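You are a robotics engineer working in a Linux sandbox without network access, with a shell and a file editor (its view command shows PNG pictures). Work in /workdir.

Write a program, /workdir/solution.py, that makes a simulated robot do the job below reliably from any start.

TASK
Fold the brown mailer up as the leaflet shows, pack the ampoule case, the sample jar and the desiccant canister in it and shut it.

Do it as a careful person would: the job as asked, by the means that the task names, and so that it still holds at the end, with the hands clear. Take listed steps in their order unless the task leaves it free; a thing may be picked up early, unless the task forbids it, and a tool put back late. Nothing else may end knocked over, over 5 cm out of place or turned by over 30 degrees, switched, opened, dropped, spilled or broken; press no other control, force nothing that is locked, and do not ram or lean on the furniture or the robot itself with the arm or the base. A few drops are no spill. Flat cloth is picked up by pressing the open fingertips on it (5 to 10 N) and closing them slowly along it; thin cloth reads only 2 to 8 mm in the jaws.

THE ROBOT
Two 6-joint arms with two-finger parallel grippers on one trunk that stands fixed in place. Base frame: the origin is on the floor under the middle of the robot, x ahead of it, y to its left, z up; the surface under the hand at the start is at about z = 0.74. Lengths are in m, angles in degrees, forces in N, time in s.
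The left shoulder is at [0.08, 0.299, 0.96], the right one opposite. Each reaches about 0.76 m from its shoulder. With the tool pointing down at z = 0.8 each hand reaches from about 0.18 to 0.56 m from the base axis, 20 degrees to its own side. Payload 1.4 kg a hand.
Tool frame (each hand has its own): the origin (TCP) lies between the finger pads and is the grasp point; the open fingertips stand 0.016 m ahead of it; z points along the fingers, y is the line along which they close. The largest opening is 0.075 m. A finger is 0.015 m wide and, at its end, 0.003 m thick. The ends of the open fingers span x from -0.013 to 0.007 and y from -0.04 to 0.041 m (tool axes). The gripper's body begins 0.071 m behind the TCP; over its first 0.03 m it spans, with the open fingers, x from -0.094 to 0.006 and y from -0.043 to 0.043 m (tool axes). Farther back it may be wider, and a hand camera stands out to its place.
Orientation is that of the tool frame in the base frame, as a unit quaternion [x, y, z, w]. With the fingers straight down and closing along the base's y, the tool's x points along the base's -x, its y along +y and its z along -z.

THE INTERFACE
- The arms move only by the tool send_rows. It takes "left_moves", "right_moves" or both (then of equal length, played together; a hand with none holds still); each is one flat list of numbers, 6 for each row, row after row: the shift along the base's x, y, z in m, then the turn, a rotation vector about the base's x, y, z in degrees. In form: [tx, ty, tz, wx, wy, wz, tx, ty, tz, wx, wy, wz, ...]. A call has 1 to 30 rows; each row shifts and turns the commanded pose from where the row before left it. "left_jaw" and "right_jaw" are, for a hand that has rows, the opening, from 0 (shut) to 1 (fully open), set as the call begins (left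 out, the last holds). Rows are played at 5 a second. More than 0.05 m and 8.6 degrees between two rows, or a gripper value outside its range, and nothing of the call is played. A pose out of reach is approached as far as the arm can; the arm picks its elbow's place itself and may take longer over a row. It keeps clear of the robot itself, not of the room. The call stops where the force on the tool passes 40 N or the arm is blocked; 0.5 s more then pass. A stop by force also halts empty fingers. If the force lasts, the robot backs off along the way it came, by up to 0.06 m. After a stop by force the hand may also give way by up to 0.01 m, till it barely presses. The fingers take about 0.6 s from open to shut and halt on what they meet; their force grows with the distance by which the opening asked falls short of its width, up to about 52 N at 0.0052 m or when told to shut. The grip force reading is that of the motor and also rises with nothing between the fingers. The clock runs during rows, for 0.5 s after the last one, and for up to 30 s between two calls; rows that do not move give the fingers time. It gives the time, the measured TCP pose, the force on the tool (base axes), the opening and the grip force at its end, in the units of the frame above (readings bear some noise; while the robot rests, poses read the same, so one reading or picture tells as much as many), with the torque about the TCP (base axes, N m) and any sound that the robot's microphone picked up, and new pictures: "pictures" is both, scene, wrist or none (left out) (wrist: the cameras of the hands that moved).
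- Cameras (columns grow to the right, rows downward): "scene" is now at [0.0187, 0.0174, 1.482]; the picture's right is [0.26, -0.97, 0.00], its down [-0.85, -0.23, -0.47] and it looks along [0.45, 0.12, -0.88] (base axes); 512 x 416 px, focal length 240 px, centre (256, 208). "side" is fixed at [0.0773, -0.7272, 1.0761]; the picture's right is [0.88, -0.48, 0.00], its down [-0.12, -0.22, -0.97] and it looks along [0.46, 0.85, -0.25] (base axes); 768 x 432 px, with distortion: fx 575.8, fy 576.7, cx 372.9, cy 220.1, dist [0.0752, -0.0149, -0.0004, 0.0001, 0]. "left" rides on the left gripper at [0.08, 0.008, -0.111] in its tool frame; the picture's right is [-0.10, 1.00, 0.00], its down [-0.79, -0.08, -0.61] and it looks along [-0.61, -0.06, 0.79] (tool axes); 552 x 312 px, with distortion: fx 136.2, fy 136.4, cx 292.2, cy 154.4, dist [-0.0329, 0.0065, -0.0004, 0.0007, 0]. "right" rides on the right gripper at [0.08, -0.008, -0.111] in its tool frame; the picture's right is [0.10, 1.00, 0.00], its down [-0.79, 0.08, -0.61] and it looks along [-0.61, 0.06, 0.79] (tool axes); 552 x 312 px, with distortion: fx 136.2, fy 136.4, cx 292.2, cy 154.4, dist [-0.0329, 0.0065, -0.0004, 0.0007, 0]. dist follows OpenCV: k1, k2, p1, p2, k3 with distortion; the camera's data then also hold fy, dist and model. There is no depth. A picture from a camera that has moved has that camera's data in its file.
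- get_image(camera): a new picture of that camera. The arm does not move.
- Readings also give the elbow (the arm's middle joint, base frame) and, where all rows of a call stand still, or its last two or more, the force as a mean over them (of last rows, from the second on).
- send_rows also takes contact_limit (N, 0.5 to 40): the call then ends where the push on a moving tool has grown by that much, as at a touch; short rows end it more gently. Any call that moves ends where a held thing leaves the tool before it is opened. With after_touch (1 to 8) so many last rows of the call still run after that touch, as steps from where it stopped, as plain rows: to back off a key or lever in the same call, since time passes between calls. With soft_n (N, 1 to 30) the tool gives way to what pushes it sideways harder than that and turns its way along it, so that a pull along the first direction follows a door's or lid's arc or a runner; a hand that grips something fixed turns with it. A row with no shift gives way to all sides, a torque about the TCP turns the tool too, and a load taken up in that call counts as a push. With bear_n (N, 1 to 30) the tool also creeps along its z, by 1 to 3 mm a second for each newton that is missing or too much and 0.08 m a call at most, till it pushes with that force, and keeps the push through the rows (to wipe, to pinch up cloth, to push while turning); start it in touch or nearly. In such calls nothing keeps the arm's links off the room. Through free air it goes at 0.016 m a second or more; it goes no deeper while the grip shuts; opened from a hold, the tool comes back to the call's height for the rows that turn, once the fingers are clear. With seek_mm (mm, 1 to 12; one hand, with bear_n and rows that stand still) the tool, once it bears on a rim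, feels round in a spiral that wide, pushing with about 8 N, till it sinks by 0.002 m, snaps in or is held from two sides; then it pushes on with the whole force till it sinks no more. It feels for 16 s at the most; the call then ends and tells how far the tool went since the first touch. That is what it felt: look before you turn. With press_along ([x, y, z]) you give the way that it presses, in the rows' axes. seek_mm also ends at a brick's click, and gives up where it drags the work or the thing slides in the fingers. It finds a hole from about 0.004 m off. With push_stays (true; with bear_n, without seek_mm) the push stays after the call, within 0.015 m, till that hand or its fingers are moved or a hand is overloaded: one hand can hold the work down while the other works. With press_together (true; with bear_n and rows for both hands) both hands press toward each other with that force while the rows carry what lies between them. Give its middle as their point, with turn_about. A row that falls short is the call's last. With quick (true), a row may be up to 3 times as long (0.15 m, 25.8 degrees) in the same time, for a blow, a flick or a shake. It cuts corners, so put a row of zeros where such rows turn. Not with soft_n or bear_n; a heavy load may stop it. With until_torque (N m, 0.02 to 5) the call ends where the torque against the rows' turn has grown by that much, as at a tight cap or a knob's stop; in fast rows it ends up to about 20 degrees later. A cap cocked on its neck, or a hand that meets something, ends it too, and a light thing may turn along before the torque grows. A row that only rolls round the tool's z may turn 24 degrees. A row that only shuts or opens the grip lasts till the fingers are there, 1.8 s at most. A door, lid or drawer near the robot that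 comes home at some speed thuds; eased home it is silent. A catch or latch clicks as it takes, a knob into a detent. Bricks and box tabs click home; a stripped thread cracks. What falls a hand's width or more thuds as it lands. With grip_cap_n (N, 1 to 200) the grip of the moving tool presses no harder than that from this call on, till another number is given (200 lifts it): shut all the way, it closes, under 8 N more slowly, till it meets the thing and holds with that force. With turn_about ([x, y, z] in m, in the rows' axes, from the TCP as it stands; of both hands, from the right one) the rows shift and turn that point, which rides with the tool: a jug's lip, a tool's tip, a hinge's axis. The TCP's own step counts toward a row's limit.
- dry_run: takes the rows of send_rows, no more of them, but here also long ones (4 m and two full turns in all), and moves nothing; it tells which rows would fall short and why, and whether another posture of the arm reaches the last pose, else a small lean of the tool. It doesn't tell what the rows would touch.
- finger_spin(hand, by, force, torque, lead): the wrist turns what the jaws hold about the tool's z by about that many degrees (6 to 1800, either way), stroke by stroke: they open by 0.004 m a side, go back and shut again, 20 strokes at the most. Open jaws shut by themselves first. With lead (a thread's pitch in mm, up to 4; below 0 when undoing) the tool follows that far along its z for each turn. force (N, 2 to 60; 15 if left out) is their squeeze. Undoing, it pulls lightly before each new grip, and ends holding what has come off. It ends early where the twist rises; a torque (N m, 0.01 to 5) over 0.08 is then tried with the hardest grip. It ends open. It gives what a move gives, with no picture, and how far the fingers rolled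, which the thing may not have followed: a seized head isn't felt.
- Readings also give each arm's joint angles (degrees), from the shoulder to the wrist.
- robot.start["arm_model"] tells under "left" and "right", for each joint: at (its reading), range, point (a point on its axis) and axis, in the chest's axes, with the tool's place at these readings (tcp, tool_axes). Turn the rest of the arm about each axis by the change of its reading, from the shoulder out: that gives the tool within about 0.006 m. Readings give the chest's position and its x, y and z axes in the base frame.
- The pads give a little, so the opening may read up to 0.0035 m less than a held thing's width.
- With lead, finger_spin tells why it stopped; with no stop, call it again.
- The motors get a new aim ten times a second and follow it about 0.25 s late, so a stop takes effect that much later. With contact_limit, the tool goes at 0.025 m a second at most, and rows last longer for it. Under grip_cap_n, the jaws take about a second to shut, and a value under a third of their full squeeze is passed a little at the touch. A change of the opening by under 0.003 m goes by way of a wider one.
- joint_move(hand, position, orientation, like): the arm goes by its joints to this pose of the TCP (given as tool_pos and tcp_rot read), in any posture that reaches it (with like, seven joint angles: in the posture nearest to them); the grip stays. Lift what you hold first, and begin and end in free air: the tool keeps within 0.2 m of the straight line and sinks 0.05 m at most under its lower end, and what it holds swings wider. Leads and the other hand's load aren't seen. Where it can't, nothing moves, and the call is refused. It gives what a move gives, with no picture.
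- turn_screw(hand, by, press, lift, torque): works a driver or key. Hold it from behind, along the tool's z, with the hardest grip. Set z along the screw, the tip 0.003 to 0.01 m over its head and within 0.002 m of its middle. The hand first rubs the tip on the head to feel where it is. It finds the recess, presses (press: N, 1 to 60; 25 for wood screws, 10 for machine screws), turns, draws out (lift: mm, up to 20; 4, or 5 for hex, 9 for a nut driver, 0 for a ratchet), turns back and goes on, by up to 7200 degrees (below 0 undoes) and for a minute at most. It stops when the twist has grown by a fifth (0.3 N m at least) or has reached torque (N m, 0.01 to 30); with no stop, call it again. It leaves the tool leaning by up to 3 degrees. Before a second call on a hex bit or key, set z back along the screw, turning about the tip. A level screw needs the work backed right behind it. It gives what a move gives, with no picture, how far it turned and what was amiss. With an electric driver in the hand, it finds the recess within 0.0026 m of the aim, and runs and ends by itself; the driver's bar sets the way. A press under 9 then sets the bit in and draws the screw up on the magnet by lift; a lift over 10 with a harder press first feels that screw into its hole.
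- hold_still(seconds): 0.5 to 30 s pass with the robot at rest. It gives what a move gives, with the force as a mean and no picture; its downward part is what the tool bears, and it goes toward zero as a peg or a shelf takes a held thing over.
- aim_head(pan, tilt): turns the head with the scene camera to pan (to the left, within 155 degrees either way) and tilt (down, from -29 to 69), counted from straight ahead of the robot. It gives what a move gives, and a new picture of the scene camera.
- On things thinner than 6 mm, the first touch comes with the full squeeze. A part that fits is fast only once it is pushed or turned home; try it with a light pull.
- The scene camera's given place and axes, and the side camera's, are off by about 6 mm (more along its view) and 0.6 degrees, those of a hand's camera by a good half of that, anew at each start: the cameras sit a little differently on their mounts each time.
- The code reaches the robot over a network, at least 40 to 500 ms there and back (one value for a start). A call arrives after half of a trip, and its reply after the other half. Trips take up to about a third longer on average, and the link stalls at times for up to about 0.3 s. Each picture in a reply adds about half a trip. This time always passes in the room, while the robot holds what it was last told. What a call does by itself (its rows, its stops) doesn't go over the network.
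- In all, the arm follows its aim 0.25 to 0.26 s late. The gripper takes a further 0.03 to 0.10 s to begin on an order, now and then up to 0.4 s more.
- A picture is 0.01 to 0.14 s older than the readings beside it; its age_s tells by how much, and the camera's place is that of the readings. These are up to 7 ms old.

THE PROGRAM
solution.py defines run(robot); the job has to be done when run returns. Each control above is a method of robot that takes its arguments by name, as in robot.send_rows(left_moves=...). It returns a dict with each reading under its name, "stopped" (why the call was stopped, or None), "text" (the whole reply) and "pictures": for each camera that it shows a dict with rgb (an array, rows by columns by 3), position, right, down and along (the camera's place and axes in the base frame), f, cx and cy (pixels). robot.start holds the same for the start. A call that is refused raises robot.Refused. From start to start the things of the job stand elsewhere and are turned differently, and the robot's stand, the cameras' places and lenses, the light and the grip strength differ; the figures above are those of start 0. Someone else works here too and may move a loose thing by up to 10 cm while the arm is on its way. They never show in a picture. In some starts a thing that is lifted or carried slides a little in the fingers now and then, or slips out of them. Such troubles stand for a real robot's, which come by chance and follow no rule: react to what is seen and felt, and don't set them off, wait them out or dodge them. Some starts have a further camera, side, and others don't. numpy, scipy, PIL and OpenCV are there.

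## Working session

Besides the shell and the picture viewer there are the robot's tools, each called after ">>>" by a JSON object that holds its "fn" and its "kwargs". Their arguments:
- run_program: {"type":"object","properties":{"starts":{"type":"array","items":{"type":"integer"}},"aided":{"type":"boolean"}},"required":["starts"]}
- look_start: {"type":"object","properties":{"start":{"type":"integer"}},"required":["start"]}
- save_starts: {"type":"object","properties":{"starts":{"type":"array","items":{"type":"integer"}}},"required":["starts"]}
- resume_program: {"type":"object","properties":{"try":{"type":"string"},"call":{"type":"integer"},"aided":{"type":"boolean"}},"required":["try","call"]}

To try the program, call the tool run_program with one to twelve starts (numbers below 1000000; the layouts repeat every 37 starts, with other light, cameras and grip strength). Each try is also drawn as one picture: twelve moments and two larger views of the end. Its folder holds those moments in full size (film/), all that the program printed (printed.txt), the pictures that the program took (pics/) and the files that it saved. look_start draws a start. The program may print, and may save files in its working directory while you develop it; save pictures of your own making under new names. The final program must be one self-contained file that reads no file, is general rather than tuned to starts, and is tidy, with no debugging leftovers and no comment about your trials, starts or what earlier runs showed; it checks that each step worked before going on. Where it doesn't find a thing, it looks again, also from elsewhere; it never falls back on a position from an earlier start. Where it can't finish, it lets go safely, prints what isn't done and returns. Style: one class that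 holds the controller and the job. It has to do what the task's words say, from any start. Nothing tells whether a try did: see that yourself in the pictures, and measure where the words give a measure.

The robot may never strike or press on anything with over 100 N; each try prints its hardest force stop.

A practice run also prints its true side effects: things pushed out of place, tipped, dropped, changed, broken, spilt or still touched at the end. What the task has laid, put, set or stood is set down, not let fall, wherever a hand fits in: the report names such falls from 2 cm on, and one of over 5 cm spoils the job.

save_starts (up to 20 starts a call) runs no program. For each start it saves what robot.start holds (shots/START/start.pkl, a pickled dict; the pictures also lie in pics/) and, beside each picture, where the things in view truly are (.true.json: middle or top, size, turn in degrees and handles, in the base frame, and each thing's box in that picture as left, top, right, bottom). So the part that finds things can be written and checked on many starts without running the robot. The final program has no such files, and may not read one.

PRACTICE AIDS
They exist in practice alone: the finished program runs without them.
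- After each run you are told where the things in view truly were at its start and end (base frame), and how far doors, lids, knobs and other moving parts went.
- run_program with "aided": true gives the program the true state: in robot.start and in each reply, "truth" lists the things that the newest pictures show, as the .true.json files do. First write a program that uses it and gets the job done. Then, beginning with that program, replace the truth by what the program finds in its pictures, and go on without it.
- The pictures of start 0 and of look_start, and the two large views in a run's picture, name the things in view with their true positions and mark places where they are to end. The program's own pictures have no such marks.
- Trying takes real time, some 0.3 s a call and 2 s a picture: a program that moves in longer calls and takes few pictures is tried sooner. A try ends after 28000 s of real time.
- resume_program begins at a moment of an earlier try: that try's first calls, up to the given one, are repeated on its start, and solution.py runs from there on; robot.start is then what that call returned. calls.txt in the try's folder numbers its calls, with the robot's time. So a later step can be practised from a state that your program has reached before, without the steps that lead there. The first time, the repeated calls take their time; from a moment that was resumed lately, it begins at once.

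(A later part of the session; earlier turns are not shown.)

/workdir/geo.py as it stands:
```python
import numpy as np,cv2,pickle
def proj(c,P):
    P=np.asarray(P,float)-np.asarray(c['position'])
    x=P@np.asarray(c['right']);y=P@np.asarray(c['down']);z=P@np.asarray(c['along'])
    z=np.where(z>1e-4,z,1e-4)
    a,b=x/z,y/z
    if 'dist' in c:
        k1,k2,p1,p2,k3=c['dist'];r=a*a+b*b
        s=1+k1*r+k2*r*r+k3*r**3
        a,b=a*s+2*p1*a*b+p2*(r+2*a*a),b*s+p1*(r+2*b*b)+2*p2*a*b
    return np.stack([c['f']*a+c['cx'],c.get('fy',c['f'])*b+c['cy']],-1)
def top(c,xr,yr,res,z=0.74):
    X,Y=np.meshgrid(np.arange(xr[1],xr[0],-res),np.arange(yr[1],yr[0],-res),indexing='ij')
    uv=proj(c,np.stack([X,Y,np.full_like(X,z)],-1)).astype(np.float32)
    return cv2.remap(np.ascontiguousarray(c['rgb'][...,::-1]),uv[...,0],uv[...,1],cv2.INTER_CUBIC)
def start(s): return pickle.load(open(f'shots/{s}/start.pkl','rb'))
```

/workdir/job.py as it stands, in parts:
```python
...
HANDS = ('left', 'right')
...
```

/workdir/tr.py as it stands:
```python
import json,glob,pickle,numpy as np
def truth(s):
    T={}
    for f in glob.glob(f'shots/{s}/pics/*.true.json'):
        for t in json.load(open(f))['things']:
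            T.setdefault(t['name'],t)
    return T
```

View /workdir/start0/pics/000_scene.png

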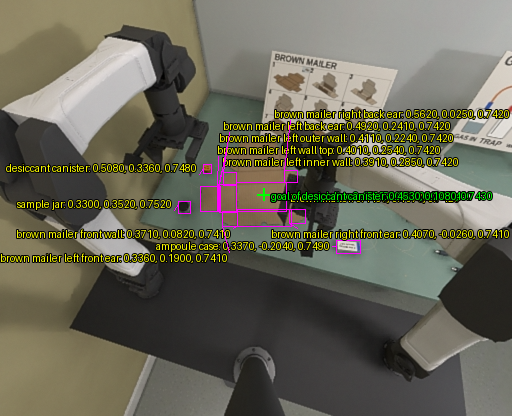

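```bash
cd /workdir; cat > t10.py <<'E'
from tr import truth
import numpy as np
from geo import start
for s in range(37):
    T=truth(s); o=[]
    for n in ('brown mailer','ampoule case','sample jar','desiccant canister'):
        t=T.get(n)
        o.append('%4d,%4d,%4d'%(t['centre'][0]*1e3,t['centre'][1]*1e3,t['yaw']) if t else '      -       ')
    st=start(s)
    print(s,' | '.join(o),'L',(np.array(st['left_tool_pos'])*1e3).round().astype(int),'R',(np.array(st['right_tool_pos'])*1e3).round().astype(int))
print(truth(0).keys()); print(truth(0)['ampoule case']); print(truth(0)['sample jar']);print(truth(0)['desiccant canister'])
E
python t10.py; cat t9.py | head -60; ls runs/060_start36 runs/061_start6; tail -5 runs/060_start36/calls.txt | cut -c1-300
```

```text
0  449, 107, -72 |  337,-204,  98 |  330, 352, -32 |  508, 336,  88 L [ 306  291 1022] R [270 -41 952]
1  406,  99,-155 |  383,-268,-160 |  364, 327, -55 |  453, 353,  56 L [ 280  276 1005] R [273 -23 952]
2  396,  19,-162 |  266,-296,   4 |  360, 208,-170 |  320, 301,-155 L [ 291  166 1006] R [255 -93 999]
3  541,  11, 114 |  358,-259,  34 |  476, 342,-127 |  371, 154, 103 L [ 301  149 1017] R [326 -80 952]
4  400, 141,-127 |  339,-183,  82 |  389, 353,  99 |  299, 306,  61 L [284 345 951] R [272  15 952]
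5  473, 123, -97 |  564,-133,  84 |  513, 412,  25 |  652, 407,  19 L [296 258 952] R [271 -23 953]
6  247,  33,-111 |  232,-244, -32 |  187, 215, 166 |  316, 301,  20 L [347 293 985] R [271 -45 952]
7  410,  84,-114 |  628,-168,-122 |  462, 373,  41 |  390, 420,  71 L [365 306 952] R [272 -33 951]
8  404,  10, -84 |  386,-299, 162 |  398, 397, 176 |  517, 222, 168 L [282 177 998] R [269 -48 952]
9  425, 140,-135 |  341,-119, 178 |  393, 336, 172 |  577, 363,  31 L [311 339 953] R [274 -13 953]
10  445,  89, -96 |  470,-237, 113 |  377, 288, -97 |  557, 297, 154 L [331 213 951] R [266 -53 952]
11  493, 220,  87 |  337,-191,-145 |  397, 416, -22 |  269, 424,  21 L [345 368 952] R [271  25 953]
12  525, -29, 143 |  301,-314, 127 |  588, 229,  -6 |  645,  71, 145 L [322  95 953] R [ 307 -129  974]
13  383, -77,  37 |  382,-330,  64 |  456, 255,  12 |  369, 293, 107 L [353 178 953] R [ 309 -127  953]
14  461,  93,  12 |  460,-209, -70 |  555, 406, -67 |  283, 317,   1 L [313 240 952] R [268 -57 952]
15  435, -46, -61 |  360,-277, 141 |  333, 205,  14 |  427, 316,  52 L [305 133 952] R [ 258  -79 1007]
16  558, 219,  33 |  374,-132, -56 |  386, 519, -30 |  637, 405,  83 L [ 274  338 1023] R [273  18 954]
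17  358,  28,-103 |  257,-258,  16 |  269, 287,-170 |  415, 320, -20 L [349 239 952] R [270 -35 953]
18  378, 115,-114 |  394,-197,-147 |  321, 362,  52 |  596, 230, 110 L [ 325  280 1004] R [271 -38 983]
19  394,  14, -43 |  412,-241, 162 |  438, 320,  54 |  374, 232,  72 L [350 176 953] R [270 -46 952]
20  408,  95, -66 |  518,-223, -59 |  489, 397,  55 |  419, 429, -14 L [375 314 952] R [271 -44 951]
21  446, -65,  -1 |  420,-268, 160 |  440, 257,  96 |  299, 229,  94 L [299 153 976] R [ 349 -184  952]
22  542,  31,  22 |  551,-174,  56 |  437, 324, -83 |  519, 350,  58 L [336 209 952] R [268 -60 977]
23  423,  11,-143 |  402,-285,  38 |  676, 238, 163 |  708, 101, -58 L [290 165 980] R [ 309 -122  952]
24  443,  49, -93 |  384,-235,  46 |  546, 314,  -2 |  490, 356, 176 L [ 303  252 1023] R [319 -92 952]
25  326, 147, -94 |  490,-207, -59 |  481, 323,  78 |  476, 428,  67 L [338 413 952] R [272  -1 951]
26  444, 139, 143 |  420,-238, -62 |  508, 315,   3 |  439, 413, -29 L [301 321 952] R [273 -12 953]
27  475, 176,-127 |  326,-146,-103 |  502, 399,-130 |  369, 455,  80 L [ 279  280 1021] R [270  -1 952]
28  459, 116,-104 |  385,-161,  13 |  663, 323,-152 |  599, 393, 129 L [334 292 980] R [270 -26 952]
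29  451, 133, -36 |  339,-115, 124 |  391, 380, -20 |  633, 386,-139 L [325 265 954] R [271 -11 953]
30  415, 216,-168 |  411,-136, 147 |  489, 408,  35 |  306, 370,-133 L [ 264  295 1011] R [273  -1 953]
31  365, 145,-167 |  303,-232, -13 |  460, 448,-136 |  377, 325, -98 L [310 307 953] R [271  -5 974]
32  421,  21, -73 |  439,-334, 146 |  526, 402, 171 |  417, 345,-171 L [339 201 951] R [272 -42 952]
33  373, 138, -68 |  367,-258, 146 |  676, 322, -11 |  395, 370,  23 L [ 301  258 1000] R [273 -15 976]
34  332, 165, -83 |  403,-114, -49 |  537, 454,  49 |  498, 381, 180 L [311 308 994] R [271 -10 952]
35  280,  69, -74 |  251,-203,  15 |  439, 311,  29 |  316, 361, 140 L [296 310 953] R [272   8 952]
36  416,  98,-179 |  468,-249,-117 |  409, 336, 157 |  530, 244,  15 L [ 286  171 1005] R [325 -83 953]
dict_keys(['brown mailer', 'ampoule case', 'brown mailer inside', 'sample jar', 'desiccant canister', 'brown mailer right front ear', 'brown mailer front wall', 'brown mailer left inner wall', 'brown mailer left wall top', 'brown mailer left front ear', 'brown mailer right outer wall', 'brown mailer left outer wall', 'brown mailer right wall top', 'brown mailer right inner wall', 'brown mailer left back ear', 'brown mailer right back ear'])
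{'name': 'ampoule case', 'centre': [0.337, -0.204, 0.749], 'size': [0.07, 0.03, 0.018], 'yaw': 98.0, 'tilt': 0, 'foot_top_z': [0.74, 0.758], 'box': [321, 347, 378, 394]}
{'name': 'sample jar', 'centre': [0.33, 0.352, 0.752], 'size': [0.037, 0.037, 0.025], 'yaw': -32.0, 'tilt': 0, 'foot_top_z': [0.74, 0.765], 'box': [207, 231, 227, 249]}
{'name': 'desiccant canister', 'centre': [0.508, 0.336, 0.748], 'size': [0.03, 0.03, 0.017], 'yaw': 88.0, 'tilt': 0, 'foot_top_z': [0.74, 0.757], 'box': [299, 227, 314, 239]}
from core import *
def mask(P):
    m=np.zeros((500,900),np.uint8); cv2.fillPoly(m,[np.round((np.array(P)+(110,10))*4).astype(np.int32)],1); return m
ear=np.array([(0,2.5),(45,3),(48,6),(48,40),(28,54.5),(0,55.5)])
def E(th,t):
    c,s=cosd(90-th),sind(90-th); r,z=ear.T; return mask(np.c_[t*(54-(r*c-z*s)),1.5+z*c+r*s])
fin=np.array([(6,16),(-6,16)]+[(x,z) for z,_,x in FINGER]+[(6,-44)])-(1,16)
def F(v,z,p):
    R=attitude(90,p); return mask([(R@(x,0,zz))[1:]+(v,z) for x,zz in fin])
for th in(74,78,82,86,91):
  for p in(20,35):
    for z in(12,17):
      print(th,p,z,[(v,int((F(v,z,p)&E(th,-1)).sum()/16),int((F(v,z,p)&E(th,1)).sum()/16)) for v in(-4,0,4,8,12,16)])
runs/060_start36:
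calls.txt
data.pkl
film
film.png
log.pkl
out.txt
pics
printed.txt
shots.png
solution.py

runs/061_start6:
calls.txt
data.pkl
film
film.png
log.pkl
out.txt
pics
printed.txt
shots.png
solution.py
254 518.7 s get_image
255 519.5 s get_image
256 540.1 s hold_still
257 540.2 s get_image
258 540.3 s get_image
```

```bash
cd /workdir; grep -n -A22 "def calib\|def cal\b\|def survey\|def intro" old/*.py expA.py steps.py | head -70; cat runs/028_start36/out.txt | head -30; head -12 runs/040_start36/calls.txt | cut -c1-200
```

```text
6 free R [ 34.3 279.3  50.3] e [ 4.3 -0.7  0.3] F [-0.5  0.2  0.5] g0.0 M415,98,-179/0  
8 press L [ 33.  -71.    4.9] e [3.  1.  0.7] F [  0.   -0.3 -20.3] g0.0 M415,98,-179/0  
9 push R [ 31.  269.1   1.5] e [ 1.  -0.9  1.5] F [-0.5 -9.1 -3.4] g0.0 M415,98,-179/0  
10 lift R [ 36.  194.8 107.3] e [  6.  -19.9 -11.3] F [-1.  -1.8 -0.5] g0.0 M415,98,-179/1 back=-2 lid=4 
    53.42891700193155 -22.24145868287519
11 off R [ 30.9 282.1  28.7] e [ 0.9 -0.9 -1.3] F [-0.1  0.2  0.8] g0.0 M415,98,-179/1 back=-2 lid=4 
12 push R [ 31.7 269.8   1.6] e [ 1.7 -0.2  1.6] F [-0.5 -9.1 -3.1] g0.0 M415,98,-179/1 back=-2 lid=4 
13 lift R [ 30.7 224.4 108. ] e [  0.7   9.7 -10.6] F [ 0.9 -8.3 -1.4] g0.0 M415,98,-179/0 back=4 lid=40 tuck=6 
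    44.67931575984437 -2.2414262070289794
14 off R [ 32.4 286.1  24.7] e [ 2.4  3.1 -0.3] F [ 0.2 -0.6  1.3] g0.0 M415,98,-179/0 lid=15 tuck=1 
15 under R [ 35.  251.    4.2] e [ 5.   1.  -1.8] F [-0.5 -0.5  0.3] g0.0 M415,98,-179/0 lid=15 tuck=1 
16 up R [ 30.6 179.1 156.8] e [ 0.6  3.9 -0.3] F [-1.  -3.   0.4] g0.0 M415,99,-179/13 back=11 front=13 lid=32 Rout=2 tuck=2 
18 up R [ 28.3  51.5 250.6] e [-1.7  1.4  2.2] F [ 0.7 -0.6  0.3] g0.0 M415,113,-179/43 back=14 front=43 lid=36 Rout=4 tuck=2 
20 down R [ 29.3 278.2  58.4] e [-0.7 -3.3  1.8] F [0.5 2.4 1.4] g0.0 M415,99,-180/11 front=11 Lout=2 lid=16 Rout=2 tuck=1 
21 free L [  29.8 -131.4   39.1] e [-0.2 -1.4 -0.9] F [0.  0.4 0.2] g0.0 M415,98,-180/0 front=13 lid=14 tuck=1 
  see right 183 117 [ 414.7   97.9 -179.4]
23 press R [32.5 13.6  5. ] e [ 2.5 -0.4 -0.1] F [  0.2   0.2 -19.8] g0.0 M415,98,-180/0 front=13 lid=14 
24 under L [  31.9 -106.6    8.6] e [ 1.9 -7.6 -3.3] F [ 0.4  2.6 -0.2] g0.0 M415,98,-180/0 front=16 lid=14 
25 swing left 34.1 32.4 51.0 0.2 4.6 F [-0.6  5.3  2.4] o [32.2 13.9  5.5] M415,98,-180/0 front=34 lid=14
26 swing left 54.4 49.4 48.7 1.3 4.6 F [-0.4  6.3  1.8] o [31.6 13.5  6. ] M415,98,-180/0 front=50 lid=14
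27 swing left 71.4 71.8 45.0 1.2 4.6 F [-0.3  5.3  2.5] o [31.8 13.1  6.3] M415,98,-180/0 front=70 lid=14
28 swing left 93.8 96.4 43.6 -0.3 4.6 F [-0.1  4.5  0.9] o [31.7 13.2  6.3] M415,98,-180/0 front=93 lid=14
29 swing left 118.4 120.6 43.7 -1.5 4.6 F [ 0.1  2.8 -0.6] o [31.8 14.2  5.7] M415,98,-180/0 front=115 lid=14
30 swing left 136 135.4 44.7 -1.1 4.6 F [-0.5  2.6 -2.4] o [32.6 14.4  5. ] M415,98,-180/0 front=130 lid=14
31 held M415,98,-180/0 front=132 lid=14
32 back L [ 28.7 -86.1  78.9] e [-1.3 -1.1 -1.1] F [-0.4  0.7 -0.2] g0.0 M415,98,-180/0 front=78 lid=14 
33 free R [ 30.1 290.5  58. ] e [ 0.1  0.5 -2. ] F [-0.3  0.1  0.7] g0.0 M415,98,-180/0 front=78 lid=14 tuck=1 
35 press L [ 32.5 -20.9   5. ] e [2.5 1.1 1.9] F [ -0.2  -0.3 -14.6] g0.0 M415,98,-180/0 front=78 lid=14 tuck=1 
SAVED a1 call 35
36 under R [ 33.9 249.2   3.4] e [ 3.9 -0.8 -2.6] F [0.2 1.  0.9] g0.0 M415,98,-180/0 front=78 lid=14 tuck=1 
1 1.9 s send_rows
2 4.6 s send_rows
3 7.5 s send_rows
4 9.4 s send_rows
5 10.7 s send_rows
6 13.9 s send_rows
7 14.9 s send_rows
8 17.3 s send_rows
9 19.9 s send_rows
10 21.9 s send_rows
11 23.7 s send_rows
12 25.9 s send_rows
```

```bash
cd /workdir; python - <<'E'
import pickle
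L=pickle.load(open('runs/061_start6/log.pkl','rb'))
for n,k,r in L:
    print(n,{a:(b if not isinstance(b,list) else len(b)) for a,b in k.items()},list(r['pictures']),r['time'])
print(L[0][2].keys()); print(L[0][2]['text'][:1500])
E
ls runs/015_start36 runs/016*; grep -n "see\|fit_fing" runs/015_start36/out.txt | head; ls old
```

```text
send_rows {'pictures': 'none', 'right_moves': 36, 'right_jaw': 1.0} [] 2.2
send_rows {'pictures': 'none', 'left_moves': 24, 'left_jaw': 1.0} [] 3.7
aim_head {'pan': 0, 'tilt': 60} ['scene'] 5.1
runs/015_start36:
calls.txt
data.pkl
film
film.png
log.pkl
out.txt
pics
printed.txt
shots.png
solution.py

runs/016_start36:
calls.txt
film
film.png
printed.txt
solution.py
1:  see scene 291 241 [ 415.9   98.1 -179.2]
4:  see left 252 221 [ 416.    97.9 -179.2]
5:  see right 260 209 [ 415.8   97.9 -179.3]
8:  see left 217 182 [ 415.9   97.9 -179.4]
9:  see right 241 212 [ 415.8   97.8 -179.4]
12:  see left 247 177 [ 415.8   97.7 -179.3]
13:  see right 189 122 [ 415.8   97.6 -179.2]
25:  see left 245 160 [ 415.8   97.6 -179.2]
core.py
dev.py
mock.py
steps.pyTraceback (most recent call last):
  File "<stdin>", line 4, in <module>
KeyError: 'time'
```

```bash
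cd /workdir; python - <<'E'
import pickle,numpy as np
from job import *
np.set_printoptions(precision=0,suppress=True)
L=pickle.load(open('runs/015_start36/log.pkl','rb'))
for n,k,r in L[:8]:
    if 'time' not in r: print(n,k,r.keys()); continue
    print(n,{a:(b if not isinstance(b,list) else len(b)) for a,b in k.items()},list(r['pictures']))
    for h in HANDS:
        R=Rotation.from_quat(r[h+'_tcp_rot']).as_matrix()
        print('   ',h,np.array(r[h+'_tool_pos'])*1e3,'z',R[:,2]*100,'x',R[:,0]*100,np.array(r[h+'_joint angles']))
print(L[0][2].keys()); print(L[0][2]['text'][:1500])
E
```

```text
send_rows {'left_moves': 30, 'right_moves': 30, 'pictures': 'wrist'} ['right', 'left']
    left [388. 210. 886.] z [  0. -17. -99.] x [-100.   -1.   -0.] [ 9. 25.  0. 96. 57. 80. 10.]
    right [393. -22. 886.] z [  0.  19. -98.] x [-100.   -2.   -1.] [33. 41.  0. 72. 61. 81. 33.]
send_rows {'left_moves': 42, 'right_moves': 42, 'pictures': 'wrist'} ['right', 'left']
    left [436. 170. 809.] z [-10. -69. -72.] x [-97.  23.  -9.] [  3.  50.   0.  83.  52.  46. -14.]
    right [ 438. -141.  816.] z [ -5.  72. -69.] x [-97. -20. -14.] [ 6. 47.  0. 88. 43. 44. -8.]
send_rows {'left_moves': 42, 'right_moves': 42, 'pictures': 'wrist'} ['right', 'left']
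    left [385. 222. 804.] z [ -5. -31. -95.] x [-100.    1.    4.] [  4.  35.   0. 103.  43.  72.   4.]
    right [380.  75. 810.] z [  1.  60. -80.] x [-100.    1.   -1.] [37. 46.  0. 90. 19. 62. 44.]
send_rows {'left_moves': 24, 'right_moves': 24, 'left_jaw': 0.16, 'right_jaw': 0.0} []
    left [384. 216. 768.] z [ -4. -31. -95.] x [-100.    1.    4.] [  5.  39.   0. 106.  36.  72.   4.]
    right [381.  78. 766.] z [  1.  60. -80.] x [-100.    1.   -1.] [37. 52.  0. 91. 12. 62. 44.]
send_rows {'right_moves': 24} []
    left [384. 216. 768.] z [ -4. -31. -95.] x [-100.    1.    4.] [  5.  39.   0. 106.  36.  72.   4.]
    right [378.  75. 759.] z [ -1.  62. -78.] x [-100.    0.    1.] [37. 53.  0. 92. 11. 60. 44.]
send_rows {'left_moves': 12} []
    left [382. 217. 756.] z [ -4. -30. -95.] x [-100.    2.    4.] [  5.  41.   0. 106.  34.  72.   4.]
    right [378.  76. 759.] z [ -1.  62. -78.] x [-100.    0.    1.] [37. 53.  0. 92. 10. 60. 44.]
send_rows {'left_moves': 12} []
    left [383. 211. 756.] z [ -4. -31. -95.] x [-100.    1.    4.] [  6.  41.   0. 106.  34.  72.   5.]
    right [378.  76. 759.] z [ -1.  62. -78.] x [-100.    0.    1.] [37. 53.  0. 92. 10. 60. 44.]
send_rows {'left_moves': 12} []
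    left [383. 205. 757.] z [ -4. -32. -95.] x [-100.    1.    4.] [  6.  41.   0. 106.  34.  71.   6.]
    right [378.  75. 759.] z [ -1.  62. -78.] x [-100.    0.    1.] [37. 53.  0. 92. 10. 60. 44.]
dict_keys(['stopped', 'text', 'time', 'left_tool_pos', 'left_tcp_rot', 'left_force', 'left_wrist_torque', 'left_finger_gap', 'left_finger_force', 'left_joint angles', 'left_elbow', 'right_tool_pos', 'right_tcp_rot', 'right_force', 'right_wrist_torque', 'right_finger_gap', 'right_finger_force', 'right_joint angles', 'right_elbow', "left joints allow a turn about the tool's z of", "right joints allow a turn about the tool's z of", 'chest position', 'chest axes', 'head pan, tilt', 'truth', 'pictures'])
time: 1.9
left_tool_pos: [0.388, 0.2099, 0.8862]
left_tcp_rot: [-0.005, 0.996, -0.086, 0.002]
left_force: [-4.6, -0.5, 0.5]
left_wrist_torque: [0.05, 0.01, 0.04]
left_finger_gap: 0.0751
left_finger_force: 0.0
left_joint angles: [9.3, 25.2, 0.0, 95.8, 57.0, 80.2, 10.1]
left_elbow: [0.1911, 0.2803, 1.1986]
right_tool_pos: [0.3929, -0.0217, 0.8857]
right_tcp_rot: [-0.008, 0.995, 0.097, 0.003]
right_force: [-4.6, -2.4, -0.9]
right_wrist_torque: [-0.02, 0.02, -0.01]
right_finger_gap: 0.0748
right_finger_force: 0.0
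right_joint angles: [33.3, 40.7, 0.0, 71.5, 61.4, 80.9, 32.8]
right_elbow: [0.2184, -0.1943, 1.1596]
left joints allow a turn about the tool's z of: [130.0, -110.0]
right joints allow a turn about the tool's z of: [80.0, -150.0]
chest position: [-0.0, 0.0001, 0.96]
chest axes: [[1.0, 0.0, 0.0], [0.0, 1.0, 0.0], [0.0, 0.0, 1.0]]
head pan, tilt: [9.6, 59.8]
```

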